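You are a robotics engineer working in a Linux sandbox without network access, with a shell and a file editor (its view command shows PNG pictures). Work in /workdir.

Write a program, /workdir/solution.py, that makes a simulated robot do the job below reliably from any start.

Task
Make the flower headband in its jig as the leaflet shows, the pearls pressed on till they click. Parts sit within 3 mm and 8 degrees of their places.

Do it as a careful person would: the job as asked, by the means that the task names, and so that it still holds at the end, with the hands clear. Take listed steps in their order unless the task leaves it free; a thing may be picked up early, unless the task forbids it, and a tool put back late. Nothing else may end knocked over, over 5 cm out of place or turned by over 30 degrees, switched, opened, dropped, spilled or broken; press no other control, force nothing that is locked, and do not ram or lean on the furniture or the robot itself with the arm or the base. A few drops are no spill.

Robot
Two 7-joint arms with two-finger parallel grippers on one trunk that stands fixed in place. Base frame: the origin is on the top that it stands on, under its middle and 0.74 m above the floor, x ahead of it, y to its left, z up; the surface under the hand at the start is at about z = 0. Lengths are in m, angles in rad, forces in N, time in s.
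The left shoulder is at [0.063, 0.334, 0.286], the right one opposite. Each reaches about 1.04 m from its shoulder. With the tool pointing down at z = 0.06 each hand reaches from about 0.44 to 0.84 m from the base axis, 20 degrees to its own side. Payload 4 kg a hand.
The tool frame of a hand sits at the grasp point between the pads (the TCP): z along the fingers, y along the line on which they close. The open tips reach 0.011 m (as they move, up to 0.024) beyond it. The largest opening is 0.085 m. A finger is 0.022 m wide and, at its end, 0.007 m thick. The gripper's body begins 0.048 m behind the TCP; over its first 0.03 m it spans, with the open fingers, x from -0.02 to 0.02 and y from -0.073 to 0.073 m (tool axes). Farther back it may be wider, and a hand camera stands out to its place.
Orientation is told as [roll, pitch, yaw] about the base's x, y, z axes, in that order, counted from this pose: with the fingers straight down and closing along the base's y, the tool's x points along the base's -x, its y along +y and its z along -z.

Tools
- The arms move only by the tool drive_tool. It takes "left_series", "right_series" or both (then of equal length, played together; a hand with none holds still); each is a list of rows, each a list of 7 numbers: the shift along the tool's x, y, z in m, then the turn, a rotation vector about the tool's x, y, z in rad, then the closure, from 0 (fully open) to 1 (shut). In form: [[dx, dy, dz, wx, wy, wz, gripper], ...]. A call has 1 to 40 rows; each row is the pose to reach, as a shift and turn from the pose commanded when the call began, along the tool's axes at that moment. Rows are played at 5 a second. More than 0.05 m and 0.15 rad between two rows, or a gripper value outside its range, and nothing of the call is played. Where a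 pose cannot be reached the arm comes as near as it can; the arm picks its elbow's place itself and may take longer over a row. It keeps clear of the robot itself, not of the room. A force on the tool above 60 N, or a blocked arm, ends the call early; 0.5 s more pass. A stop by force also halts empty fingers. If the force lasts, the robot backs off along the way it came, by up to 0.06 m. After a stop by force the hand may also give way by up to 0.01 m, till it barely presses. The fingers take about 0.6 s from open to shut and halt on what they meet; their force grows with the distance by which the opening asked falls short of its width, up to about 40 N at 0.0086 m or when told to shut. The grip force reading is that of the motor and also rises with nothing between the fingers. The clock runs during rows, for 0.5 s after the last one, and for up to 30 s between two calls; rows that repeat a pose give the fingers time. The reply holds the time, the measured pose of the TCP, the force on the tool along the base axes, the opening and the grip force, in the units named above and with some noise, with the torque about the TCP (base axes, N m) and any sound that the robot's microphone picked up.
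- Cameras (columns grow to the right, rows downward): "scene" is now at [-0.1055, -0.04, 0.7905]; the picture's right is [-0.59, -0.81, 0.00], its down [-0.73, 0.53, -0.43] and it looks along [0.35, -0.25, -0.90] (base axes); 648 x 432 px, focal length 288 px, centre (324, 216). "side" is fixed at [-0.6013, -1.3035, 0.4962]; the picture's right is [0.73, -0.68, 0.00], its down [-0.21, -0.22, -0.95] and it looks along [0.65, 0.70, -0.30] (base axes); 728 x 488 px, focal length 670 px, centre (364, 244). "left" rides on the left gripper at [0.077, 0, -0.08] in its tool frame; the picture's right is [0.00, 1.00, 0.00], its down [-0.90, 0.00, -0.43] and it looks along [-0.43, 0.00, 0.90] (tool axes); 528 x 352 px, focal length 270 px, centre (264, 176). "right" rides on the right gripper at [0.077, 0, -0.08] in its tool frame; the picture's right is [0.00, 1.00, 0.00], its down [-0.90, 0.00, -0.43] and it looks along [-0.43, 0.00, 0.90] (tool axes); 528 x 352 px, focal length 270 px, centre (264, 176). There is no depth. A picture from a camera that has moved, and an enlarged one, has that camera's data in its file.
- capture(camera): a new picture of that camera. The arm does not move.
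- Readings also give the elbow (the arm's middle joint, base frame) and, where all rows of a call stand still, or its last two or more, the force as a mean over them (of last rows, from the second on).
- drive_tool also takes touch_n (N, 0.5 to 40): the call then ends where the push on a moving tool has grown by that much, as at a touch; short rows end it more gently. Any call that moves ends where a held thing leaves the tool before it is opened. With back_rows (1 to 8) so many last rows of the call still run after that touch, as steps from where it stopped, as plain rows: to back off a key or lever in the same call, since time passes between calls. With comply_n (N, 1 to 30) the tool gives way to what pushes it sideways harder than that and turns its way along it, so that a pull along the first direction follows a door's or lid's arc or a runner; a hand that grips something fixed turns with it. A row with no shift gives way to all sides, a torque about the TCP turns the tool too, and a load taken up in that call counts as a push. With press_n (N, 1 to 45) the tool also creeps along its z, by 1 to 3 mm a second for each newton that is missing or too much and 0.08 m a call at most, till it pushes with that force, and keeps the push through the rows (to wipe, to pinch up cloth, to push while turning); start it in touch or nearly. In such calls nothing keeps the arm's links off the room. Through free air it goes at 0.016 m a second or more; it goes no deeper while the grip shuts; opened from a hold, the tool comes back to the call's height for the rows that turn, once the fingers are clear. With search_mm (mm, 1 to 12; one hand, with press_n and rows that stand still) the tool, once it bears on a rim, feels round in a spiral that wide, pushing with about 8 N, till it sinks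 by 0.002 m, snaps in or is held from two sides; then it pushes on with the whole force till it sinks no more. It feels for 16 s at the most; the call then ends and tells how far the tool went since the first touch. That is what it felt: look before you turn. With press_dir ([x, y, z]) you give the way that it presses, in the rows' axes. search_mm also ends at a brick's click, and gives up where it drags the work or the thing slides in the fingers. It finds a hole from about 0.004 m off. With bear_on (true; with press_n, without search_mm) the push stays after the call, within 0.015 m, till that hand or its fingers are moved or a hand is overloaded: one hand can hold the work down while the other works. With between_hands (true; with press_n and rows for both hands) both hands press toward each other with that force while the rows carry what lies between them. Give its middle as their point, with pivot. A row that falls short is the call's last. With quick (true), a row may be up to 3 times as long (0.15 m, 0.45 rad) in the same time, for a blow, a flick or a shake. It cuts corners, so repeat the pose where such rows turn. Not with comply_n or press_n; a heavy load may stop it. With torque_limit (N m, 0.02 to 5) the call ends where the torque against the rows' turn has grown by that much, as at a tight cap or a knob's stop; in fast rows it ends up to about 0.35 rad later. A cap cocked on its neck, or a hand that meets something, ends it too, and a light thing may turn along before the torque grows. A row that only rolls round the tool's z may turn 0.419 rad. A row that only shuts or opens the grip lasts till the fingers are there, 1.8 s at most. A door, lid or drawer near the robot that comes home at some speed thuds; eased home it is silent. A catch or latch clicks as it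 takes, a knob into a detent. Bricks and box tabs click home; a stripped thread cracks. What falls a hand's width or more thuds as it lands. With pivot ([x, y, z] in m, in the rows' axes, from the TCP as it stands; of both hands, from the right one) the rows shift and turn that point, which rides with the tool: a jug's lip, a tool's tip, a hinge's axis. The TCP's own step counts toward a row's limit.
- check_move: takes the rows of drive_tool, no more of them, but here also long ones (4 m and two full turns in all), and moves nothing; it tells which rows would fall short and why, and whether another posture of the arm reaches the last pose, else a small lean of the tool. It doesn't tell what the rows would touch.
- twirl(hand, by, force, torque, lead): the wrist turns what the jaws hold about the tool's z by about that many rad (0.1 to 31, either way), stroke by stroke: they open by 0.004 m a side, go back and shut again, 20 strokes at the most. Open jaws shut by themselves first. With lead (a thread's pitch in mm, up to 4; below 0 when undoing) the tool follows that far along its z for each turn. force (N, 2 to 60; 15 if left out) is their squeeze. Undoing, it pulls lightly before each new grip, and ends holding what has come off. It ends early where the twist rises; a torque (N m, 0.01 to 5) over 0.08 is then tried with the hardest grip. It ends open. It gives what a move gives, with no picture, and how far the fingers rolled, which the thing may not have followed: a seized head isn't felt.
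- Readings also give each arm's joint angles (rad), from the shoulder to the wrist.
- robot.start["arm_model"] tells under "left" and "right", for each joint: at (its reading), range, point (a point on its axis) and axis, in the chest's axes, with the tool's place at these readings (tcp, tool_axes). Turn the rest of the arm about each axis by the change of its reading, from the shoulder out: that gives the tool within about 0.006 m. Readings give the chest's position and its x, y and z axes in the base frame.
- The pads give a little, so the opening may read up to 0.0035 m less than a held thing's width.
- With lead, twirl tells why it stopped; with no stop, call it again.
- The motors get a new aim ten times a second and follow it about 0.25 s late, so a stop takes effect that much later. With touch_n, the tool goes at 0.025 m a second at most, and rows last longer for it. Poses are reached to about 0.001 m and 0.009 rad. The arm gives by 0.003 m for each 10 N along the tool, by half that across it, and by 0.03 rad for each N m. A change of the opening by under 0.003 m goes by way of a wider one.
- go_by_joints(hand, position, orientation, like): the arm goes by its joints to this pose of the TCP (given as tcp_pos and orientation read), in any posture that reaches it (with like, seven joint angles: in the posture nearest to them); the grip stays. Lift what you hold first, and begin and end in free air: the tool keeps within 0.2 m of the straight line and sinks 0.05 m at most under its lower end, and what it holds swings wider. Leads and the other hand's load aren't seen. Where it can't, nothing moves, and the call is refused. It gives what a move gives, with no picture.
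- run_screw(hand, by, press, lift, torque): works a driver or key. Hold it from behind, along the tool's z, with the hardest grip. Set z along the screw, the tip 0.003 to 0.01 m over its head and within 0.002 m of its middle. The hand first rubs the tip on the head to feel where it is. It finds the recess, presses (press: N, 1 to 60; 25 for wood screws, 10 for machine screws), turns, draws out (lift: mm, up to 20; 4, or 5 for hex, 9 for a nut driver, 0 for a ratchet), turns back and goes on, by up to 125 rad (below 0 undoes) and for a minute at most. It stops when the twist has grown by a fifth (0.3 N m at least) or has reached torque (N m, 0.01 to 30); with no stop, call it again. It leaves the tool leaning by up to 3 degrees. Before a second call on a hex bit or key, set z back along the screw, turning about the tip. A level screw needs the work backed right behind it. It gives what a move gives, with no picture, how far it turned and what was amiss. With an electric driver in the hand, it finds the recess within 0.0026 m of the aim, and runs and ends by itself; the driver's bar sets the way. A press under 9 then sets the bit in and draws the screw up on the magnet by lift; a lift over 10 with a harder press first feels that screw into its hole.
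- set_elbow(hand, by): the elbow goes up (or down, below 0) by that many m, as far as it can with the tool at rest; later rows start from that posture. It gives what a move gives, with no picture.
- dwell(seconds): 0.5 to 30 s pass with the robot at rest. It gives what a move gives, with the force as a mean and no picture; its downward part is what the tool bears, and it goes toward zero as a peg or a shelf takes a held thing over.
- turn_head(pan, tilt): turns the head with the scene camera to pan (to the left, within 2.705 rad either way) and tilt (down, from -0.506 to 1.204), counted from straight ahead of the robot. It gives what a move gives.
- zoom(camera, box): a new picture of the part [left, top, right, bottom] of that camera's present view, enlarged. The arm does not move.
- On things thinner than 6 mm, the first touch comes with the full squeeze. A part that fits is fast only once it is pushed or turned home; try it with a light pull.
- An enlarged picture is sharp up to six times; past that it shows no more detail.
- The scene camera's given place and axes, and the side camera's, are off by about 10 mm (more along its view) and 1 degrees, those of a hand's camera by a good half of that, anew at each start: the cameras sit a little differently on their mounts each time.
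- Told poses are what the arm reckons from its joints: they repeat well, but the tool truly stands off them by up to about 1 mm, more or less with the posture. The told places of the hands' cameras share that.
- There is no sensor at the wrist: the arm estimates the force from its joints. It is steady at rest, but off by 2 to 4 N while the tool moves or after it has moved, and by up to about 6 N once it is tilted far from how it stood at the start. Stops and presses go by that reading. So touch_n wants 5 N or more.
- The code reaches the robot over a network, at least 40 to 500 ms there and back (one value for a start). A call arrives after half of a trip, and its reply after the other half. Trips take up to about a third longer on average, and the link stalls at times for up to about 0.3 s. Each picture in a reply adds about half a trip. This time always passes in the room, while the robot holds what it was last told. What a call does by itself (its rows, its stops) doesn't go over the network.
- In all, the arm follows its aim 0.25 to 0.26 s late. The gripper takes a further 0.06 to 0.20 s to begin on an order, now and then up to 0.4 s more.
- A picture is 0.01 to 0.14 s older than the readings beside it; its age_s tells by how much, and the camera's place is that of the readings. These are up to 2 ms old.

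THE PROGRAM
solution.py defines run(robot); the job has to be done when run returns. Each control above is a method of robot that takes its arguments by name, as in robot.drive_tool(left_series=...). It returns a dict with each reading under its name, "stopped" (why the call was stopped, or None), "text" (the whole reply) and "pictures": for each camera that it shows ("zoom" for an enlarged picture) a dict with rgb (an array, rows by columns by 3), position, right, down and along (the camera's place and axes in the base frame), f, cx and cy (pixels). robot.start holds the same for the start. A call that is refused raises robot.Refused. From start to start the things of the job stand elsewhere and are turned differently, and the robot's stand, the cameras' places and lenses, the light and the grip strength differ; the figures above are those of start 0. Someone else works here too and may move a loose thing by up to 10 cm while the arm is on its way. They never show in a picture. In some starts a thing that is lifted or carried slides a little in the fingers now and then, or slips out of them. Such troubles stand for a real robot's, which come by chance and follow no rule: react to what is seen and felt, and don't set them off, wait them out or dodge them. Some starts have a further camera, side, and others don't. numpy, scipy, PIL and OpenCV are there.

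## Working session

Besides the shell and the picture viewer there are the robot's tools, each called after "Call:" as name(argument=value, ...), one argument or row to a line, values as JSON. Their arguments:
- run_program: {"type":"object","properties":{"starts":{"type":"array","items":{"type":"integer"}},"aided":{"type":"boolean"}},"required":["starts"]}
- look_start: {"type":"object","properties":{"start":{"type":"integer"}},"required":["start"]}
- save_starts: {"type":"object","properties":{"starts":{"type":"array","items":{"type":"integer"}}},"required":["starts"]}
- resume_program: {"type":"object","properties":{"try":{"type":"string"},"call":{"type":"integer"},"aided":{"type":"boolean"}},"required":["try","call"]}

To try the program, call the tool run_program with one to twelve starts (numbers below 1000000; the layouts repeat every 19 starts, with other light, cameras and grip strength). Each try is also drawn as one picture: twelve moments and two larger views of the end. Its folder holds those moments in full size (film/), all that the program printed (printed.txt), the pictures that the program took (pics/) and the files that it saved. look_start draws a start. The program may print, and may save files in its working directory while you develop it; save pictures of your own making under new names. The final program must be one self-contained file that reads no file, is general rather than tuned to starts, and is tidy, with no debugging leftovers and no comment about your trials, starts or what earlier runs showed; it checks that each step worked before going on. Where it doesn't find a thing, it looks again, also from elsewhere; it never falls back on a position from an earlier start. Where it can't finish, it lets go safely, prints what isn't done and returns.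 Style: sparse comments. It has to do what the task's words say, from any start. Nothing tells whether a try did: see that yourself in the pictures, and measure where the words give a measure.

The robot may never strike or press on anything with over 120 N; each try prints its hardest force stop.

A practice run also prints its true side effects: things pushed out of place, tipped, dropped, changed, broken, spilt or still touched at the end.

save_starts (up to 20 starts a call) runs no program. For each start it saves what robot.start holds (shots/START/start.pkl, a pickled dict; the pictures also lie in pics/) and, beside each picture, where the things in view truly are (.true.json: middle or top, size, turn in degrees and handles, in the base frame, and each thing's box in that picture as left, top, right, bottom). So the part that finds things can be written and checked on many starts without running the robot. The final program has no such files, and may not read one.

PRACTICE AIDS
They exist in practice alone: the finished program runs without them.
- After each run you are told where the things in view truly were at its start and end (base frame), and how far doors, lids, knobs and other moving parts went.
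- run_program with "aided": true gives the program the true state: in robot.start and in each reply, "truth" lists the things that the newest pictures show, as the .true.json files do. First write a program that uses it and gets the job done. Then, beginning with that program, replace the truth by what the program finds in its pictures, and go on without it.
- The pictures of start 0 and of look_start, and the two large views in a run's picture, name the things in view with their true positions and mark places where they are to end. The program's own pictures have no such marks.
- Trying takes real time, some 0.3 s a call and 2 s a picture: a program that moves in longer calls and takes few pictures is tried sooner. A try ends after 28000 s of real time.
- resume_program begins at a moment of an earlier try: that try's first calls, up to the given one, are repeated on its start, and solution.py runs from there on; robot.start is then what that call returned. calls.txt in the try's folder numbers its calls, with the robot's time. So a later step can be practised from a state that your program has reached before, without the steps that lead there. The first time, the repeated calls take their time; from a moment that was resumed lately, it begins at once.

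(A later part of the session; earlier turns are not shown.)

```bash
cd /workdir && cat src/f_job.py; cat dev/tail.py dev/build.sh
```

```text
# ---------------------------------------------------------------- the job

SIGHTS = [(0.27, (0, -0.2)), (0.21, (0.4, -0.28)), (0.28, (-0.4, -0.05)),
          (0.19, (0, -0.22)), (0.27, (0.35, 0)), (0.21, (-0.4, -0.28))]
GOOD_SHARE = {'band': 0.4}


def level(pose):
    return frame(pose[:3, 3], yaw=yaw_of(pose))


def is_good(kind, fit):
    return fit.share > GOOD_SHARE.get(kind, 0.6)


class Job:
    def __init__(self, robot):
        self.robot = robot
        self.arms = [Arm(robot, side) for side in ('left', 'right')]
        self.room = Room(self.arms)
        self.room.pan = robot.start['head pan, tilt'][0]
        self.busy = None
        self.scene = robot.start['pictures']['scene']
        self.scene_grey, self.scene_fix = grey_of(self.scene['rgb']), np.zeros(6)
        self.todo = [('band', None)] + STEPS
        self.leads = {kind: [] for kind, _ in self.todo}
        self.band = self.square = None
        self.stacks = {post: [] for post in POSTS}

    def make(self):
        self.find_jig()
        for arm in self.arms:
            self.park(arm)
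        whole, tiles = self.scene_view(), list(self.scene_tiles())
        seen = self.find_jig(whole)
        for arm in sorted(self.arms, key=lambda arm: -norm(arm.shoulder - seen[:3, 3])):
            self.calibrate(arm)
        if not self.able_arms():
            raise Trouble('neither hand got a good look at the jig')
        correction = self.room.jig @ inv(seen)
        self.scene_fix = step_to(whole.told, correction @ whole.told)
        for view, centre in tiles:
            view.pose = nudged(view.told, self.scene_fix)
            self.note(view, centre, 0.25)
        while self.todo:
            self.do_step(*self.todo[0])
            self.todo.pop(0)

    def able_arms(self):
        return [arm for arm in self.arms if arm.jig is not None]

    # ---- getting about

    def travel(self, arm, pose, spheres=None):
        if self.busy not in (None, arm):
            self.park(self.busy)
        self.busy = arm
        spheres = hand_spheres(max(arm.opening, arm.width)) if spheres is None else spheres
        for route in self.room.routes(arm, arm.aim, pose, spheres, arm.present_twist())[:5]:
            if arm.can_follow(route):
                if not arm.drive(route + [pose]):
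                    raise Trouble(f'the {arm.side} hand was stopped on its way')
                return True
        return False

    def park(self, arm):
        self.busy = None
        if arm.aim[2, 3] < 0.1:
            arm.rise(HOVER)
        twist = np.clip(arm.present_twist(), -1.2, 1.2)
        for bearing in arm.outward * deg([110, 80, 50, 20, -10, -25, -40]):
            pose = pointing([*(arm.shoulder + 0.29 * heading(bearing))[:2], PARK_Z], bearing + twist + pi)
            if self.room.clearance(pose[None], hand_spheres(FULL_OPENING))[0] > 0.03 and self.travel(arm, pose):
                break
        self.busy = None

    def go_see(self, arm, target, distance, **wishes):
        return any(self.travel(arm, pose) for _, pose in self.room.viewpoints(arm, target, distance, **wishes)[:8])

    # ---- the jig and the cameras

    def scene_view(self, centre=None):
        if centre is not None:
            self.room.pan = float(np.arctan2(centre[1], centre[0]))
            self.robot.turn_head(pan=self.room.pan, tilt=float(min(np.arctan2(0.79, norm(centre[:2]) + 0.1), 1.2)))
        self.scene = self.robot.capture(camera='scene')['pictures']['scene']
        return View(self.scene, self.scene_grey, self.scene_fix)

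    def scene_tiles(self):
        for y in (-0.3, 0, 0.3):
            centre = apply(self.room.jig, [-0.02, y, 0])
            view = View(self.scene, self.scene_grey, self.scene_fix)
            if not view.inside(view.project(centre), 70):
                view = self.scene_view(centre)
            picture = self.robot.zoom(camera='scene', box=zoom_box(self.scene, view.pose, centre, 0.24))['pictures']['zoom']
            yield View(picture, self.scene_grey, self.scene_fix), centre

    def jig_views(self, first):
        yield first or View(self.scene, self.scene_grey)
        for arm in self.arms:
            bearing = arm.bearing(arm.aim)
            self.travel(arm, pointing([*(arm.shoulder + 0.29 * heading(bearing))[:2], PARK_Z], bearing + pi))
            self.busy = None
        for y in (0, -0.4, 0.4):
            yield self.scene_view(np.array([0.3, y, 0]))
        for arm in self.arms:
            yield arm.look()

    def find_jig(self, first=None):
        for view in self.jig_views(first):
            for _, jig in spot_jig(view, (0.3, 0), 0.8):
                score, leaflet = spot_leaflet(view, jig)
                if score > 0.5:
                    self.room.jig, self.room.leaflet = jig, leaflet
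                    return jig
        raise Trouble('the jig and its leaflet were not found')

    def calibrate(self, arm):
        """Finds where the arm's camera really sits, from views of the jig's white line all round."""
        jig, views = self.room.jig, []
        if norm((jig[:3, 3] - arm.shoulder)[:2]) > 0.8:
            return
        for twist, (distance, sight) in zip(np.sign(arm.present_twist()) * np.linspace(2.1, -2.1, 6), SIGHTS):
            if not self.go_see(arm, jig[:3, 3], distance, sight=sight, twist=twist):
                continue
            if not views:
                view = arm.look()
                found = [pose for _, pose in spot_jig(view, jig[:3, 3], 0.16) if abs(yaw_of(inv(jig) @ pose)) < 0.3]
                if not found:
                    continue
                jig = found[0]
            views.append(arm.look(jig[:3, 3], 0.11))
            fit = refine('arc', views, jig, [0.02, 0.02, 0, 0, 0, 0], 0.012, fix=arm.fix)
            jig, arm.fix = fit.pose, fit.fix
        if len(views) < 3:
            return
        yaw = yaw_of(refine('plate', views, jig, [0.002, 0.002, 0, 0, 0, 0.1], 0.008, least=0.004).pose)
        fit = refine('arc', views, frame(jig[:3, 3], yaw=yaw), [0.02, 0.02, 0, 0, 0, 0], 0.002, fix=arm.fix)
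        if fit.share > 0.5:
            arm.jig, arm.fix = fit.pose, fit.fix
            self.room.leaflet = fit.pose @ inv(self.room.jig) @ self.room.leaflet
            self.room.jig = fit.pose

    # ---- finding the parts

    def spot(self, kind, view, centre, half):
        leaflet = self.room.leaflet
        if kind == 'band':
            found = spot_band(view, centre, half, 0.004, leaflet)
        elif kind == 'pearl' and view.hand is None:
            found = spot_strip(view, centre, half, leaflet)
        elif kind == 'pearl':
            found = spot_pearls(view, centre, half, PEDESTAL, leaflet)
        else:
            found = spot_rings(view, kind, centre, half, PEDESTAL - 0.003, leaflet)
        made = [pose[:2, 3] for stack in self.stacks.values() for other, pose in stack if other == kind]
        return [(score, pose) for score, pose in found
                if np.all(abs(apply(inv(self.room.jig), pose[:3, 3])[:2] - (-0.04, 0)) < (0.3, 0.56))
                and all(norm(view.at_height(pose[:3, 3], 0.04)[:2] - p) > 0.015 for p in made)]

    def note(self, view, centre, half):
        """Keeps what the view shows of the parts still wanted; a hand's view counts for more than the head's."""
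        for kind in {kind for kind, _ in self.todo}:
            for score, pose in self.spot(kind, view, centre, half):
                if kind == 'pearl' and view.hand is not None and all(
                        norm(pose[:2, 3] - p[:2, 3]) > 0.03 for _, p in self.leads[kind]):
                    score -= 2
                self.add_lead(kind, score + (view.hand is not None), pose)

    def add_lead(self, kind, score, pose):
        same = [lead for lead in self.leads[kind] if norm(lead[1][:2, 3] - pose[:2, 3]) < 0.02]
        best = max([(score, pose)] + same, key=lambda lead: lead[0])
        self.leads[kind] = [lead for lead in self.leads[kind] if all(lead is not other for other in same)] + [best]
        self.leads[kind].sort(key=lambda lead: -lead[0])

    def overview(self, centre):
        for arm in sorted(self.able_arms(), key=lambda arm: abs(norm((centre - arm.shoulder)[:2]) - 0.42)):
            arm.opening = FULL_OPENING
            if self.go_see(arm, centre, 0.3, sight=(0, -0.15)):
                self.note(arm.look(), centre, 0.22)
                return

    def wider_looks(self):
        if self.busy is not None:
            self.park(self.busy)
        self.scene_view()
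        for view, centre in self.scene_tiles():
            self.note(view, centre, 0.25)
        yield
        for y, x in itertools.product((0, -0.2, 0.2, -0.4, 0.4), (-0.12, 0.08)):
            self.overview(apply(self.room.jig, [x, y, 0]))
            yield

    def locate(self, kind, post):
        """Follows the leads, and looks ever more widely, till a hand's camera has measured such a part."""
        tried = 0
        for _ in itertools.chain([None], self.wider_looks()):
            while self.leads[kind] and tried < 12:
                tried += 1
                found = self.inspect(kind, post, self.leads[kind].pop(0)[1])
                if found:
                    return found
        raise Trouble(f'no {kind} part was found')

    def inspect(self, kind, post, rough):
        options = self.room.choices(self.able_arms(), kind, rough, self.grips(kind, rough), self.goals(kind, post), [], self.busy)
        arms = [choice.arm for _, choice in options[:1]] + self.able_arms()
        for arm in dict.fromkeys(arms):
            arm.opening = FULL_OPENING
            if self.go_see(arm, rough[:3, 3], 0.3 if kind == 'band' else 0.21, sight=(0, -0.25)):
                break
        else:
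            return None
        whole = arm.look()
        self.note(whole, rough[:3, 3], 0.16)
        near = sorted(self.spot(kind, whole, rough[:3, 3], 0.2 if kind == 'band' else 0.14),
                      key=lambda item: norm(item[1][:2, 3] - rough[:2, 3]))
        for _, pose in near[:4]:
            view = arm.look(pose[:3, 3], radius_of(kind) + 0.012)
            spread = [0.01, 0.01, 0.015, 0, 0, 0.1 * (kind != 'pearl')]
            fit = refine(kind, [view], pose, spread, 0.005 if kind == 'band' else 0.003)
            if is_good(kind, fit):
                self.leads[kind] = [lead for lead in self.leads[kind] if norm(lead[1][:2, 3] - pose[:2, 3]) > 0.02]
                return arm, view, fit.pose
        return None

    # ---- what goes where

    def on_pedestal(self, kind, pose):
        return abs(pose[2, 3] - foot_of(kind) - PEDESTAL) < 0.004 and norm((pose - self.room.jig)[:2, 3]) > 0.12

    def grips(self, kind, pose):
        square = 0.0
        if kind in RINGS and self.square is not None:
            # Rings are held in line with the way they lay on their board.
            turns = np.arange(RINGS[kind].petals) * 2 * pi / RINGS[kind].petals
            square = turns[np.argmin(abs(wrap(yaw_of(pose) + turns - self.square, pi / 5)))]
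        return grips_for(kind, PEDESTAL - BOARD_TOP if self.on_pedestal(kind, pose) else 0, square)

    def goals(self, kind, post):
        if kind == 'band':
            return [self.room.jig]
        count = RINGS[kind].petals if kind in RINGS else 24
        seat = post_foot(post) + UP * (BAND_H + RING_H * len(self.stacks[post]) + foot_of(kind))
        return [self.band @ frame(seat, yaw=PETAL_YAW + 2 * pi * i / count) for i in range(count)]

    def discs(self):
        return [(pose[:3, 3] + UP * foot_of(kind), radius_of(kind)) for stack in self.stacks.values() for kind, pose in stack]

    def plan(self, kind, post, pose):
        options = self.room.choices(self.able_arms(), kind, pose, self.grips(kind, pose), self.goals(kind, post),
                                    self.discs(), self.busy)
        tried = []
        for _, (arm, grip, goal) in options:
            pick, put = pose @ grip.hold, goal @ grip.hold
            if sum(other is arm for other, _, _ in tried) >= 15 or any(
                    other is arm and norm(step_to(a, pick)) + norm(step_to(b, put)) < 0.3 for other, a, b in tried):
                continue
            tried.append((arm, pick, put))
            if self.busy not in (None, arm):
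                self.park(self.busy)
            spheres = hand_spheres(grip.gape)
            there = self.room.routes(arm, arm.aim, shifted(pick, UP * HOVER), spheres, arm.present_twist())
            high, over = self.carrying(kind, pose) @ grip.hold, self.carrying(kind, goal) @ grip.hold
            back = self.room.routes(arm, high, over, hand_spheres(grip.width, grip.hold if kind == 'band' else None))
            if there and back and arm.can_follow(there[0] + [pick, pick, high] + back[0] + [put, put]):
                return Choice(arm, grip, goal)
        raise Trouble(f'no hand can take the {kind} part to its place')

    def carrying(self, kind, pose):
        return frame([*pose[:2, 3], CARRY_Z + foot_of(kind) - 0.02 * (kind == 'band')], pose[:3, :3])

    # ---- one step

    def do_step(self, kind, post):
        for attempt in range(7):
            arm, view, pose = self.locate(kind, post)
            if self.square is None and kind in RINGS:
                self.square = yaw_of(pose)
            choice = self.plan(kind, post, pose)
            try:
                held = self.pick(kind, choice, pose, [view] if choice.arm is arm else [])
                self.put(kind, post, choice, held)
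                return
            except Trouble as trouble:
                print(f'{kind}: {trouble}; trying again')
                self.recover(kind, choice, pose)
        raise Trouble(f'the {kind} part would not go on')

    def recover(self, kind, choice, pose):
        arm = choice.arm
        if arm.opening < choice.grip.width:
            pose = level(arm.pose @ inv(choice.grip.hold))
            arm.set_opening(choice.grip.gape)
        if arm.aim[2, 3] < 0.1:
            arm.rise(HOVER)
        self.add_lead(kind, 9, frame([*pose[:2, 3], min(pose[2, 3], PEDESTAL)], pose[:3, :3]))

    def pick(self, kind, choice, pose, views):
        """Grips and lifts the part; returns its pose in the tool's frame."""
        arm, grip, _ = choice
        arm.opening = grip.gape
        if not self.travel(arm, shifted(pose @ grip.hold, UP * HOVER)):
            raise Trouble('no way to it')
        views = views + [arm.look(pose[:3, 3], radius_of(kind) + 0.008)]
        turnable = 0.1 * (kind != 'pearl')
        if not is_good(kind, refine(kind, views[-1:], pose, [0.004, 0.004, 0.002, 0, 0, turnable], shaded=True)):
            raise Trouble('it no longer lies where it did')
        pose = refine(kind, views, pose, [0.004, 0.004, 0.004, 0, 0, turnable]).pose
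        for support in (0, BOARD_TOP, PEDESTAL):
            if abs(pose[2, 3] - foot_of(kind) - support) < 0.003:
                rest = frame([*pose[:2, 3], support + foot_of(kind)], pose[:3, :3])
                pose = refine(kind, views[-1:], rest, [0.004, 0.004, 0, 0, 0, turnable]).pose
        pick = pose @ grip.hold
        if not (arm.go(shifted(pick, UP * 0.02), 0.02) and arm.go(pick, 0.004, touch_n=8)):
            raise Trouble('the fingers met something')
        off = step_to(arm.pose, pick)
        held = frame([off[0], 0, off[2]]) @ inv(grip.hold)
        arm.set_opening(grip.width - 0.009)
        if abs(arm.width - grip.width) > 0.0035:
            raise Trouble('the fingers did not get it')
        arm.rise(0.008, 0.004)
        arm.go(self.carrying(kind, pose) @ grip.hold, 0.015)
        return self.in_hand(kind, choice, held)

    def in_hand(self, kind, choice, held, view=None):
        """Checks that the part is still held, and measures how it has slid."""
        arm, grip, _ = choice
        if arm.width < grip.width - 0.0035:
            raise Trouble('it slipped out')
        view = view or arm.look((arm.pose @ held)[:3, 3], radius_of(kind) + 0.012)
        tool = view.hand[0]
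        between = nudged(tool, np.array([0, 0, tip_reach(grip.width) - 0.005, 0, 0, 0]))
        turnable = 0.1 * (kind != 'pearl')
        fit = refine(kind, [view], tool @ held, [0.003, 0.0003, 0.003, 0, turnable, turnable], 0.004, about=between, shaded=True)
        slide = step_to(between, fit.pose @ inv(tool @ held) @ between)
        if is_good(kind, fit) and (norm(slide[:3]) > 0.0015 or norm(slide[3:]) > 0.05 or kind == 'band'):
            return inv(tool) @ fit.pose
        return held

    def put(self, kind, post, choice, held):
        arm, grip, goal = choice
        if kind == 'band':
            goal = arm.jig
        over = self.carrying(kind, goal) @ inv(held)
        if kind != 'band':
            over = shifted(over, 0.022 * heading(yaw_of(over @ DOWN)))
        spheres = hand_spheres(grip.width, inv(held) if kind == 'band' else None)
        if not (self.travel(arm, over, spheres) or self.travel(arm, self.carrying(kind, goal) @ inv(held), spheres)):
            raise Trouble('no way to its place')
        if kind == 'band':
            self.seat_band(choice, held)
        else:
            self.thread(kind, post, choice, held)

    def let_go(self, arm, grip):
        arm.set_opening(grip.width + 0.008)
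        arm.rise(HOVER)

    def seat_band(self, choice, held):
        arm, grip, _ = choice
        arm.go(shifted(arm.jig, UP * 0.018) @ inv(held), 0.015)
        held = self.in_hand('band', choice, held)
        arm.go(shifted(arm.jig, UP * 0.013) @ inv(held))
        arm.go(shifted(arm.jig, UP * 0.0005) @ inv(held), 0.002, touch_n=7)
        self.let_go(arm, grip)
        arm.opening = FULL_OPENING
        self.go_see(arm, apply(arm.jig, [0.01, 0, 0]), 0.22, sight=(0, -0.25))
        fit = refine('band', [arm.look(apply(arm.jig, [0.01, 0, 0]), 0.09)], arm.jig, [0.005, 0.005, 0, 0, 0, 0.1], 0.004)
        off = step_to(arm.jig, fit.pose)
        if not is_good('band', fit) or norm(off[:3]) > 0.0018 or abs(off[5]) > 0.03:
            self.add_lead('band', 10, arm.jig)
            raise Trouble('it does not lie on the white line')
        self.band = fit.pose

    def find_post(self, post, view, hand_disc):
        """Where the post stands by this view, from the ring or the pad round it."""
        told = apply(self.band, post_foot(post))
        if self.stacks[post]:
            kind, pose = self.stacks[post][-1]
            fit = refine(kind, [view], pose, [0.002, 0.002, 0, 0, 0, 0.1], covered=[hand_disc], shaded=True)
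            seen = fit.pose[:3, 3]
        else:
            kind = 'band'
            fit = refine(kind, [view], self.band, [0.002, 0.002, 0, 0, 0, 0.005], 0.002, covered=self.discs() + [hand_disc])
            seen = apply(fit.pose, post_foot(post))
        return seen[:2] if is_good(kind, fit) and norm(seen[:2] - told[:2]) < 0.003 else told[:2]

    def thread(self, kind, post, choice, held):
        arm, grip, goal = choice
        carried = (arm.pose @ held)[:3, 3]
        view = arm.look((goal[:3, 3] + carried) / 2, 0.042)
        held = self.in_hand(kind, choice, held, view)
        goal = frame([*self.find_post(post, view, (carried, radius_of(kind) + 0.002)), goal[2, 3]], goal[:3, :3])
        seat = goal @ inv(held)
        tip = JIG_TOP + POSTS[post][1] - (goal[2, 3] - foot_of(kind))
        arm.go(shifted(seat, UP * (tip + 0.012)), 0.02)
        arm.go(shifted(seat, UP * (tip + 0.003)), 0.005)
        arm.heard = ''
        if kind == 'pearl':
            arm.go(shifted(seat, UP * -0.004), 0.0015, touch_n=14)
            if 'snap' not in arm.heard:
                raise Trouble('no click')
            arm.go(seat)
        elif not arm.go(shifted(seat, UP * (grip.dip + 0.0012)), 0.002, touch_n=7):
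            if arm.pose[2, 3] - seat[2, 3] > tip - 0.003:
                raise Trouble('it met the post')
        self.let_go(arm, grip)
        turnable = 0.1 * (kind != 'pearl')
        fit = refine(kind, [arm.look(goal[:3, 3], radius_of(kind) + 0.01)], goal,
                     [0.0004, 0.0004, 0.004, turnable, turnable, turnable], shaded=True)
        off = step_to(goal, fit.pose)
        if kind != 'pearl' and (not is_good(kind, fit) or norm(off[:3]) > 0.0028 or abs(off[5]) > deg(5) or norm(off[3:5]) > deg(7)):
            self.add_lead(kind, 10, goal)
            raise Trouble('it does not sit right on its post')
        self.stacks[post].append((kind, frame([*fit.pose[:2, 3], goal[2, 3]], yaw=yaw_of(fit.pose))))


def run(robot):
    job = Job(robot)
    try:
        job.make()
    except (Trouble, robot.Refused) as trouble:
        print(f'Stopped: {trouble}. Not done:', ', '.join(f'{kind} ({post or "jig"})' for kind, post in job.todo))
    if job.busy is not None:
        job.park(job.busy)


# ======== development logging only
import pickle as _pk, time as _tm, traceback as _tb, sys as _sys
np.set_printoptions(precision=2, suppress=True, linewidth=220)
_LOG = []; _S = {'tag': '', 'truth': [], 't': 0}
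_NAMES = {'band': 'headband', 'green': 'leaf ring', 'pink': 'large petal ring', 'white': 'small petal ring', 'yellow': 'small petal ring', 'blue': 'medium petal ring', 'purple': 'medium petal ring', 'pearl': 'snap pearl'}
def _truth(kind, p):
    c = [t for t in _S['truth'] if t['name'] == _NAMES.get(kind)]
    if not c: return ''
    t = min(c, key=lambda t: norm(np.array(t['centre']) - p)); q = np.array(t['centre'])
    if kind == 'band': q = q - 0.022 * heading(deg(t['yaw'] + 90)) - [0, 0, .019]
    if kind == 'pearl': q = q - [0, 0, .001]
    return f" | truth d={(p - q) * 1000} yaw={t['yaw']} tilt={t['tilt']}"
class _Spy:
    def __init__(s, r): s._r = r; s.start = r.start; s.Refused = r.Refused; s.n = 0
    def __getattr__(s, name):
        def call(**kw):
            t0 = _tm.time(); r = getattr(s._r, name)(**kw); s.n += 1
            _S['truth'] = r.get('truth', _S['truth']); _S['t'] = r.get('time_s', _S['t'])
            who = _sys._getframe(2).f_code.co_name
            if name == 'drive_tool':
                h = 'left' if 'left_series' in kw else 'right'; opts = {k: v for k, v in kw.items() if 'series' not in k}
                odd = [l for l in r['text'].split('\n') if ' out of reach' in l or 'heard' in l or 'short' in l]
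                print(f"  #{s.n} t={r['time_s']} {h[0]} n={len(kw[h + '_series'])} p={np.array(r[h + '_tcp_pos']) * 1000} w={r[h + '_width'] * 1000:.1f} F={r[h + '_ft_force']} q={np.array(r[h + '_joint angles'])} el={np.array(r[h + '_elbow'])} {opts or ''} {r['stopped'] or ''} {odd or ''}")
            elif name == 'check_move':
                if 'every row is in' not in r['text']: print(f"  #{s.n} check: {r['text'][:300]}")
            elif name in ('zoom', 'capture'):
                p = r['pictures']['zoom' if name == 'zoom' else kw['camera']]
                _LOG.append((f"{_S['tag']} {who}", kw['camera'], p, {'call': s.n, 'truth': _S['truth']})); print(f"  #{s.n} pic {len(_LOG) - 1} {kw['camera']} {who}")
            else: print(f"  #{s.n} {name} {kw} {r['stopped']}")
            return r
        return call
_refine = refine; _FITS = []
def refine(kind, views, pose, spread, *a, **k):
    before = [v.pose.copy() for v in views]
    f = _refine(kind, views, pose, spread, *a, **k); ab = k.get('about', pose); d = step_to(ab, f.pose @ inv(pose) @ ab)
    _FITS.append(dict(kind=kind, who=_sys._getframe(1).f_code.co_name, views=[(next((i for i, l in enumerate(_LOG) if np.allclose(l[2]['position'], v.told[:3, 3]) and l[2]['f'] == v.f), None), b, v.hand) for v, b in zip(views, before)], pose=pose, spread=spread, a=a, k=k, out=tuple(f)))
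    print(f"    fit{len(_FITS) - 1} {_sys._getframe(1).f_code.co_name} {kind} x{len(views)} p={f.pose[:3, 3] * 1000} yaw={np.degrees(yaw_of(f.pose)):.1f} d={d[:3] * 1000} {np.degrees(d[3:])} share={f.share:.2f}/{f.count}", f.fix * 1000 if len(f.fix) else '', _truth(kind, f.pose[:3, 3]))
    return f
def _wrap(cls, name, before=None, after=None):
    fn = getattr(cls, name)
    def w(self, *a, **k):
        if before: before(self, *a, **k)
        r = fn(self, *a, **k)
        if after: after(self, r, *a, **k)
        return r
    setattr(cls, name, w)
def _step(job, kind, post):
    _S['tag'] = kind; print(f"== {kind} {post} t={_S['t']} call={job.robot.n} leads", {k: [(round(s, 2), *(p[:2, 3] * 1000).round().astype(int).tolist()) for s, p in v] for k, v in job.leads.items()})
_wrap(Job, 'do_step', _step)
_wrap(Job, 'plan', after=lambda job, c, kind, post, pose: print(f"  plan {c.arm.side} lean={np.degrees(tilt_of(c.grip.hold @ DOWN)):.0f} hold={c.grip.hold[:3, 3] * 1000} w={c.grip.width} twist={np.degrees(c.arm.twist(pose @ c.grip.hold)):.0f}->{np.degrees(c.arm.twist(c.goal @ c.grip.hold)):.0f}"))
_wrap(Arm, 'go', after=lambda arm, r, pose, *a, **k: print(f"      err={(arm.pose[:3, 3] - pose[:3, 3]) * 1000} {np.degrees(step_to(pose, arm.pose)[3:])}"))
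_run = run
def run(robot):
    t0 = _tm.time(); jobs = []
    _wrap(Job, 'make', lambda job: jobs.append(job))
    try: _run(_Spy(robot))
    finally:
        for l in _LOG: l[2]['rgb'] = cv2.imencode('.png', l[2]['rgb'])[1]
        j = jobs[0]
        _pk.dump(dict(log=_LOG, fits=_FITS, grey={**{a.side: a.grey for a in j.arms}, 'scene': j.scene_grey}, fix={a.side: a.fix for a in j.arms}, jig=j.room.jig, leaflet=j.room.leaflet), open('log.pkl', 'wb'))
        print('\n' * 3 + '.' * 1400); print(f'END todo={j.todo} real={_tm.time() - t0:.0f}s')
cd /workdir; cat src/[a-y]_*.py > dev/sol.py
if [ "$1" = dev ]; then cat dev/sol.py dev/tail.py > solution.py; fi
if [ "$1" = final ]; then cp dev/sol.py solution.py; fi
```

View /workdir/start0/pics/000_scene.png

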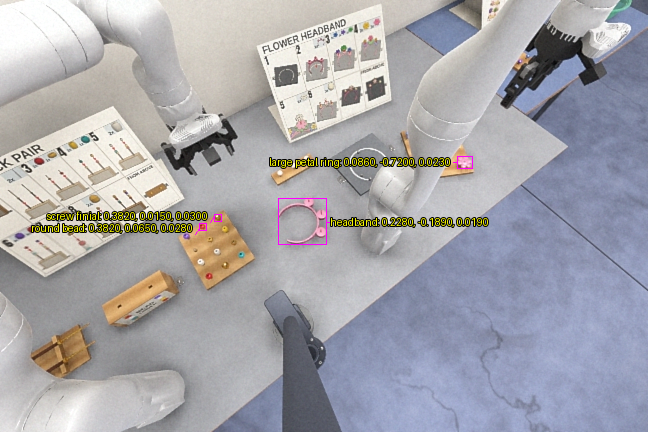

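```bash
cd /workdir && ls runs/011_start1 runs/011_start1/pics | head -40; cat dev/mont.py dev/dbg.py; grep -n "==" runs/011_start1/printed.txt | cut -c1-60
```

```text
runs/011_start1:
calls.txt
film
film.png
log.pkl
pics
printed.txt
solution.py

runs/011_start1/pics:
000_left.json
000_left.png
000_right.json
000_right.png
000_scene.json
000_scene.png
000_side.json
000_side.png
018_scene.json
018_scene.png
019_zoom.json
019_zoom.png
020_zoom.json
020_zoom.png
021_zoom.json
021_zoom.png
026_left.json
026_left.png
027_zoom.json
027_zoom.png
031_zoom.json
031_zoom.png
034_zoom.json
034_zoom.png
038_zoom.json
038_zoom.png
041_zoom.json
041_zoom.png
045_zoom.json
045_zoom.png
import sys,pickle,cv2,numpy as np
def mont(ims,out,cols=3,size=None):
    size=size or ims[0].shape[1::-1]
    ims=[cv2.resize(np.ascontiguousarray(i),size,interpolation=cv2.INTER_AREA) for i in ims]
    while len(ims)%cols: ims.append(ims[0]*0)
    cv2.imwrite(out,np.vstack([np.hstack(ims[i:i+cols]) for i in range(0,len(ims),cols)])[:,:,::-1])
if __name__=='__main__':
    L=pickle.load(open(sys.argv[1]+'/log.pkl','rb'))
    idx=eval(sys.argv[2]) if len(sys.argv)>2 else range(len(L))
    ims=[]
    for i in idx:
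        im=L[i][2]['rgb'].copy(); cv2.putText(im,f'{i} {L[i][0]}',(3,18),0,.6,(255,0,0),2); ims.append(im)
    mont(ims,'dev/a.png',int(sys.argv[3]) if len(sys.argv)>3 else 3, eval(sys.argv[4]) if len(sys.argv)>4 else None)
import cv2,numpy as np,pickle
import sol
from sol import *
from mont import mont
def overlay(v,kind,T,k=1.0,covered=()):
    im=np.clip(v.rgb*160,0,255).astype(np.uint8); im=cv2.resize(im,None,fx=k,fy=k,interpolation=cv2.INTER_CUBIC)
    sh=SHAPES[kind]; loc,_,_=sh.outline(apply(inv(T),v.eye)); P=apply(T,loc); ok=v.shows(P)&~hidden_by(P,v.eye,covered)
    for (x,y),o in zip((v.project(P)+.5)*k-.5,ok):
        if abs(x)<5000 and abs(y)<5000: cv2.circle(im,(int(x*16),int(y*16)),14,(0,0,255) if o else (255,160,0),-1,cv2.LINE_AA,4)
    return im
np.set_printoptions(precision=2,suppress=True,linewidth=200)
63:== band None t=70.5 call=61 leads {'band': [(np.float32(0
101:== blue right t=105.8 call=87 leads {'band': [], 'blue':
138:== purple left t=131.6 call=110 leads {'band': [], 'blue
198:== green middle t=175.9 call=157 leads {'band': [], 'blu
235:== yellow right t=204.8 call=180 leads {'band': [], 'blu
274:== yellow left t=242.3 call=206 leads {'band': [], 'blue
314:== pink middle t=283.2 call=233 leads {'band': [], 'blue
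351:== white middle t=310.5 call=256 leads {'band': [], 'blu
388:== pearl right t=335.8 call=279 leads {'band': [], 'blue
427:== pearl left t=364.8 call=303 leads {'band': [], 'blue'
```

```bash
cd /workdir && cat > dev/mont.py <<'EOF'
import sys,pickle,cv2,numpy as np
def mont(ims,out,cols=3,size=None):
    size=size or ims[0].shape[1::-1]
    ims=[cv2.resize(np.ascontiguousarray(i),size,interpolation=cv2.INTER_AREA) for i in ims]
    while len(ims)%cols: ims.append(ims[0]*0)
    cv2.imwrite(out,np.vstack([np.hstack(ims[i:i+cols]) for i in range(0,len(ims),cols)])[:,:,::-1])
def load(run):
    import glob
    d=glob.glob(f'runs/{int(run):03d}_*')[0]
    L=pickle.load(open(d+'/log.pkl','rb'))
    for l in L['log']: l[2]['rgb']=cv2.imdecode(l[2]['rgb'],1)
    return L
if __name__=='__main__':
    L=load(sys.argv[1])['log']
    idx=eval(sys.argv[2]) if len(sys.argv)>2 else range(len(L))
    ims=[]
    for i in idx:
        im=L[i][2]['rgb'].copy(); cv2.putText(im,f'{i} {L[i][0]}',(3,18),0,.6,(255,0,0),2); ims.append(im)
    mont(ims,'dev/a.png',int(sys.argv[3]) if len(sys.argv)>3 else 3, eval(sys.argv[4]) if len(sys.argv)>4 else None)
EOF
sed -n 388,470p runs/011_start1/printed.txt | cut -c1-260
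```

```text
== pearl right t=335.8 call=279 leads {'band': [], 'blue': [], 'purple': [], 'green': [], 'yellow': [], 'pink': [], 'white': [], 'pearl': [(np.float32(1.25), 391, 146), (np.float32(1.23), 404, 46), (np.float32(1.23), 398, 96), (np.float32(1.22), 285, -194), (n
  #281 t=339.3 l n=8 p=[372.1 176.1 150.7] w=85.1 F=[1.8, -0.6, -1.8] q=[ 0.19  0.33 -0.33  2.05  0.15  0.77  0.44] el=[0.19 0.31 0.68]   
  #282 pic 66 left inspect
  #283 pic 67 left inspect
    fit79 inspect pearl x1 p=[383.02 148.82  30.36] yaw=-0.0 d=[ 1.97 -2.79 10.36] [-0. -0. -0.] share=1.00/72   | truth d=[ 2.02 -2.18  4.36] yaw=100.0 tilt=0
  plan left lean=0 hold=[ 0.    0.   19.45] w=0.016 twist=-31->-30
  #286 t=342.6 l n=3 p=[382.1 148.1 109.2] w=27.9 F=[1.3, -1.2, -0.6] q=[ 0.29  0.46 -0.29  2.04  0.2   0.67  0.33] el=[0.24 0.28 0.66]   
  #287 pic 68 left pick
    fit80 pick pearl x1 p=[383.79 147.02  31.67] yaw=0.0 d=[ 0.77 -1.79  1.31] [0. 0. 0.] share=1.00/72   | truth d=[ 2.79 -3.98  5.67] yaw=100.0 tilt=0
    fit81 pick pearl x2 p=[382.42 149.41  26.76] yaw=0.0 d=[-0.6   0.6  -3.59] [-0.  0.  0.] share=0.92/133   | truth d=[ 1.42 -1.59  0.76] yaw=100.0 tilt=0
    fit82 pick pearl x1 p=[382.18 149.72  26.  ] yaw=0.0 d=[-0.25  0.3   0.  ] [0. 0. 0.] share=0.88/63   | truth d=[ 1.18 -1.28  0.  ] yaw=100.0 tilt=0
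  #288 t=344.6 l n=4 p=[380.8 149.6  64.5] w=27.9 F=[0.8, -0.7, -1.0] q=[ 0.33  0.55 -0.25  2.09  0.25  0.53  0.29] el=[0.27 0.27 0.65]   
      err=[-0.39 -0.34 -0.78] [-0.11  0.17 -0.09]
  #289 t=346.5 l n=6 p=[381.8 149.5  45.4] w=27.9 F=[0.6, -1.7, -2.1] q=[ 0.34  0.6  -0.22  2.1   0.27  0.47  0.27] el=[0.28 0.26 0.63] {'touch_n': 8}  
      err=[ 0.61 -0.44  0.12] [-0.11  0.17 -0.09]
  #290 t=348.0 l n=3 p=[381.7 149.6  45.3] w=15.6 F=[0.7, -2.1, -1.7] q=[ 0.34  0.6  -0.22  2.1   0.27  0.47  0.27] el=[0.28 0.26 0.63]   
  #291 t=349.5 l n=4 p=[381.5 149.7  53.4] w=15.6 F=[1.7, 0.4, -1.0] q=[ 0.34  0.58 -0.23  2.1   0.27  0.49  0.28] el=[0.28 0.26 0.64]   
      err=[ 0.31 -0.24  0.12] [-0.11  0.17 -0.09]
  #292 t=351.0 l n=4 p=[381.5 149.8  93.7] w=15.6 F=[1.5, -1.6, -3.5] q=[ 0.29  0.49 -0.28  2.06  0.22  0.62  0.32] el=[0.25 0.28 0.66]   
      err=[ 0.31 -0.14  0.42] [-0.11  0.23 -0.21]
  #293 pic 69 left in_hand
    fit83 in_hand pearl x1 p=[382.75 148.72  75.62] yaw=0.1 d=[ 1.6   0.02 -1.54] [-0. -0. -0.] share=0.91/21   | truth d=[ 1.75 -2.28  1.62] yaw=101.0 tilt=0
  #295 t=354.1 l n=8 p=[ 324.3 -106.7   92.1] w=15.6 F=[0.4, -1.3, -0.4] q=[ 0.79  0.74 -0.39  1.57  0.34  0.89  0.27] el=[0.26 0.13 0.6 ]   
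  #296 pic 70 left thread
    fit84 in_hand pearl x1 p=[ 325.02 -107.79   74.3 ] yaw=-29.9 d=[ 0.15  0.08 -0.3 ] [ 0. -0.  0.] share=0.96/22   | truth d=[ 1.02 -2.79  1.3 ] yaw=71.0 tilt=0
    fit85 find_post yellow x1 p=[ 324.75 -131.23   35.  ] yaw=89.9 d=[-1.78  0.64 -0.  ] [-0.  -0.  -0.9] share=0.98/100   | truth d=[ 0.75 -1.23  0.  ] yaw=-30.0 tilt=0
  #297 t=355.8 l n=3 p=[ 323.5 -130.2   79.9] w=15.6 F=[1.2, -0.5, 0.1] q=[ 0.83  0.8  -0.38  1.5   0.34  0.9   0.25] el=[0.27 0.11 0.58]   
      err=[-0.29 -0.1   0.03] [ 0.23  0.11 -0.17]
  #298 t=357.1 l n=3 p=[ 323.9 -130.6   70.6] w=15.6 F=[0.9, 0.0, -2.2] q=[ 0.83  0.81 -0.37  1.51  0.35  0.89  0.25] el=[0.27 0.11 0.58]   
      err=[ 0.11 -0.5  -0.27] [ 0.11  0.11 -0.17]
  #299 t=359.9 l n=10 p=[ 324.2 -131.3   63.6] w=15.6 F=[-1.0, 1.0, 6.7] q=[ 0.84  0.82 -0.37  1.51  0.35  0.87  0.24] el=[0.27 0.11 0.57] {'touch_n': 14}  ['heard: snap']
      err=[ 0.41 -1.2   5.73] [ 0.17  0.11 -0.11]
  #300 t=361.0 l n=2 p=[ 323.9 -131.    63.7] w=15.6 F=[0.2, -1.2, 0.9] q=[ 0.84  0.82 -0.37  1.51  0.35  0.86  0.24] el=[0.27 0.11 0.57]   
      err=[ 0.11 -0.9   1.83] [ 0.17  0.29 -0.17]
  #301 t=362.9 l n=3 p=[ 323.7 -131.    62. ] w=24.3 F=[1.0, -0.8, -0.7] q=[ 0.83  0.83 -0.37  1.51  0.35  0.87  0.25] el=[0.27 0.11 0.57]   
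  #302 t=364.8 l n=6 p=[ 323.6 -130.7  121.8] w=24.3 F=[0.4, -1.1, -1.2] q=[ 0.81  0.74 -0.4   1.46  0.31  1.    0.28] el=[0.26 0.13 0.6 ]   
      err=[-0.19 -0.6  -0.07] [-0.23  0.29 -0.22]
  #303 pic 71 left thread
    fit86 thread pearl x1 p=[ 325.34 -132.67   48.5 ] yaw=-30.0 d=[ 1.23 -0.95  4.5 ] [-0. -0. -0.] share=0.94/68   | truth d=[ 0.34 -3.67  4.5 ] yaw=70.0 tilt=0
== pearl left t=364.8 call=303 leads {'band': [], 'blue': [], 'purple': [], 'green': [], 'yellow': [], 'pink': [], 'white': [], 'pearl': [(np.float32(1.85), 390, 100), (np.float32(1.23), 404, 46), (np.float32(1.22), 285, -194), (np.float32(1.13), 286, -261), (
  #305 t=368.2 l n=8 p=[371.9 130.  145.6] w=85.1 F=[1.0, 0.0, -0.9] q=[ 0.33  0.38 -0.31  2.    0.16  0.78  0.32] el=[0.21 0.28 0.68]   
  #306 pic 72 left inspect
  #307 pic 73 left inspect
    fit87 inspect pearl x1 p=[391.62  99.75  29.39] yaw=-0.0 d=[ 2.57 -2.86  9.39] [-0. -0. -0.] share=1.00/72   | truth d=[ 1.62 -1.25  3.39] yaw=100.0 tilt=0
  plan left lean=0 hold=[ 0.    0.   19.45] w=0.016 twist=-100->-97
  #310 t=373.5 l n=13 p=[390.9 100.  108.3] w=27.6 F=[0.2, -1.6, 0.0] q=[ 0.17  0.58 -0.62  1.93  0.47  0.78  1.31] el=[0.29 0.3  0.64]   
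  #311 pic 74 left pick
    fit88 pick pearl x1 p=[389.11  98.48  31.6 ] yaw=0.0 d=[-2.51 -1.27  2.2 ] [ 0. -0.  0.] share=1.00/72   | truth d=[-0.89 -2.52  5.6 ] yaw=100.0 tilt=0
    fit89 pick pearl x2 p=[391.17 100.4   26.41] yaw=0.0 d=[-0.45  0.65 -2.98] [ 0. -0.  0.] share=0.89/128   | truth d=[ 1.17 -0.6   0.41] yaw=100.0 tilt=0
    fit90 pick pearl x1 p=[391.27 100.63  26.  ] yaw=0.0 d=[0.1  0.23 0.  ] [ 0. -0. -0.] share=0.79/57   | truth d=[ 1.27 -0.37  0.  ] yaw=100.0 tilt=0
  #312 t=375.5 l n=4 p=[390.4 100.9  65.3] w=27.6 F=[0.4, 0.0, -1.9] q=[ 0.22  0.66 -0.55  1.97  0.54  0.66  1.24] el=[0.31 0.28 0.62]   
      err=[ 0.09  0.04 -0.01] [0.11 0.23 0.08]
  #313 t=377.4 l n=6 p=[390.2 100.6  45.1] w=27.6 F=[-0.4, 0.2, -1.0] q=[ 0.25  0.7  -0.51  1.98  0.58  0.61  1.21] el=[0.32 0.27 0.61] {'touch_n': 8}  
      err=[-0.11 -0.26 -0.21] [0.11 0.11 0.08]
  #314 t=378.9 l n=3 p=[390.1 100.7  45. ] w=15.6 F=[-0.5, -0.4, -0.6] q=[ 0.25  0.7  -0.51  1.98  0.58  0.61  1.21] el=[0.32 0.27 0.61]   
  #315 t=380.4 l n=4 p=[390.3 100.4  53.2] w=15.6 F=[0.1, -0.2, -2.7] q=[ 0.24  0.68 -0.53  1.98  0.56  0.63  1.22] el=[0.32 0.27 0.61]   
      err=[-0.01 -0.46 -0.11] [0.11 0.11 0.08]
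  #316 t=381.9 l n=4 p=[390.4 100.4  93.1] w=15.6 F=[-0.7, -0.2, -1.0] q=[ 0.19  0.61 -0.59  1.94  0.5   0.73  1.28] el=[0.29 0.29 0.63]   
      err=[ 0.09 -0.46 -0.21] [0.11 0.11 0.08]
  #317 pic 75 left in_hand
    fit91 in_hand pearl x1 p=[389.86  98.98  76.22] yaw=-0.2 d=[ 2.17  0.02 -2.31] [-0. -0. -0.] share=1.00/23   | truth d=[-0.14 -2.02  2.22] yaw=100.0 tilt=0
  #319 t=384.8 l n=4 p=[346.4  -8.6  91. ] w=15.6 F=[0.1, -0.8, -1.5] q=[ 0.45  0.7  -0.64  1.81  0.55  0.83  1.26] el=[0.3  0.22 0.61]   
  #320 pic 76 left thread
    fit92 in_hand pearl x1 p=[343.55 -11.03  77.79] yaw=-15.3 d=[ 2.16 -0.06 -3.68] [-0.  0. -0.] share=0.83/19   | truth d=[-2.45 -3.03  6.79] yaw=85.0 tilt=0
    fit93 find_post yellow x1 p=[327.81 -23.52  35.  ] yaw=29.4 d=[ 1.31 -0.75 -0.  ] [ 0.    0.   -0.33] share=0.95/97   | truth d=[ 0.81 -0.52 -0.  ] yaw=-91.0 tilt=0
  #321 t=386.5 l n=3 p=[330.4 -20.8  75.1] w=15.6 F=[-0.5, 0.0, 0.0] q=[ 0.51  0.72 -0.62  1.82  0.57  0.78  1.2 ] el=[0.3 0.2 0.6]   
      err=[ 0.04  0.43 -0.02] [-0.    0.11  0.22]
  #322 t=387.8 l n=3 p=[331.4 -20.9  68.2] w=15.6 F=[-1.0, -0.5, 1.5] q=[ 0.51  0.73 -0.61  1.83  0.58  0.77  1.19] el=[0.31 0.2  0.6 ]   
      err=[1.04 0.33 2.08] [0.11 0.   0.22]
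  #323 t=390.4 l n=10 p=[333.9 -21.2  63.3] w=15.6 F=[0.5, -1.1, -0.5] q=[ 0.52  0.74 -0.59  1.83  0.59  0.75  1.18] el=[0.31 0.2  0.6 ] {'touch_n': 14} stopped in row 10 (left hand): the force on the tool changed by as much as was asked; the commanded pose no
      err=[ 3.54  0.03 10.18] [ 0.29 -0.34  0.11]
pearl: no click; trying again
  #324 t=392.1 l n=3 p=[333.8 -21.2  63.1] w=28.3 F=[0.2, -1.0, -2.4] q=[ 0.52  0.74 -0.59  1.83  0.59  0.75  1.18] el=[0.31 0.2  0.6 ]   
  #325 t=394.0 l n=5 p=[332.9 -21.  123. ] w=28.3 F=[0.9, -0.7, -0.3] q=[ 0.47  0.64 -0.68  1.77  0.51  0.9   1.25] el=[0.28 0.22 0.63]   
      err=[ 2.54  0.23 -0.3 ] [ 0.29 -0.34  0.11]
  #327 t=396.2 l n=3 p=[366.6  -3.  144.8] w=85.1 F=[0.3, -1.2, -1.7] q=[ 0.38  0.62 -0.7   1.72  0.48  0.96  1.36] el=[0.29 0.25 0.63]   
  #328 pic 77 left inspect
  #329 pic 78 left inspect
    fit94 inspect pearl x1 p=[335.13 -21.49  51.11] yaw=-0.0 d=[-5.87 -3.04 31.11] [-0.  0. -0.] share=1.00/72   | truth d=[ 0.13 -1.49  5.11] yaw=98.0 tilt=30
  plan left lean=0 hold=[ 0.    0.   19.45] w=0.016 twist=-98->-97
  #332 t=399.8 l n=2 p=[336.1 -21.6 129.9] w=27.9 F=[1.4, 0.7, -1.9] q=[ 0.46  0.64 -0.68  1.76  0.5   0.92  1.27] el=[0.28 0.23 0.63]   
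  #333 pic 79 left pick
    fit95 pick pearl x1 p=[333.53 -22.42  52.42] yaw=0.0 d=[-1.6  -0.93  1.31] [ 0. -0.  0.] share=1.00/72   | truth d=[-1.47 -2.42  6.42] yaw=98.0 tilt=30
```

```bash
cd /workdir && python3 dev/mont.py 11 "[66,67,68,69,70,71,74,75,76]" 3
```

```text
(no output)
```

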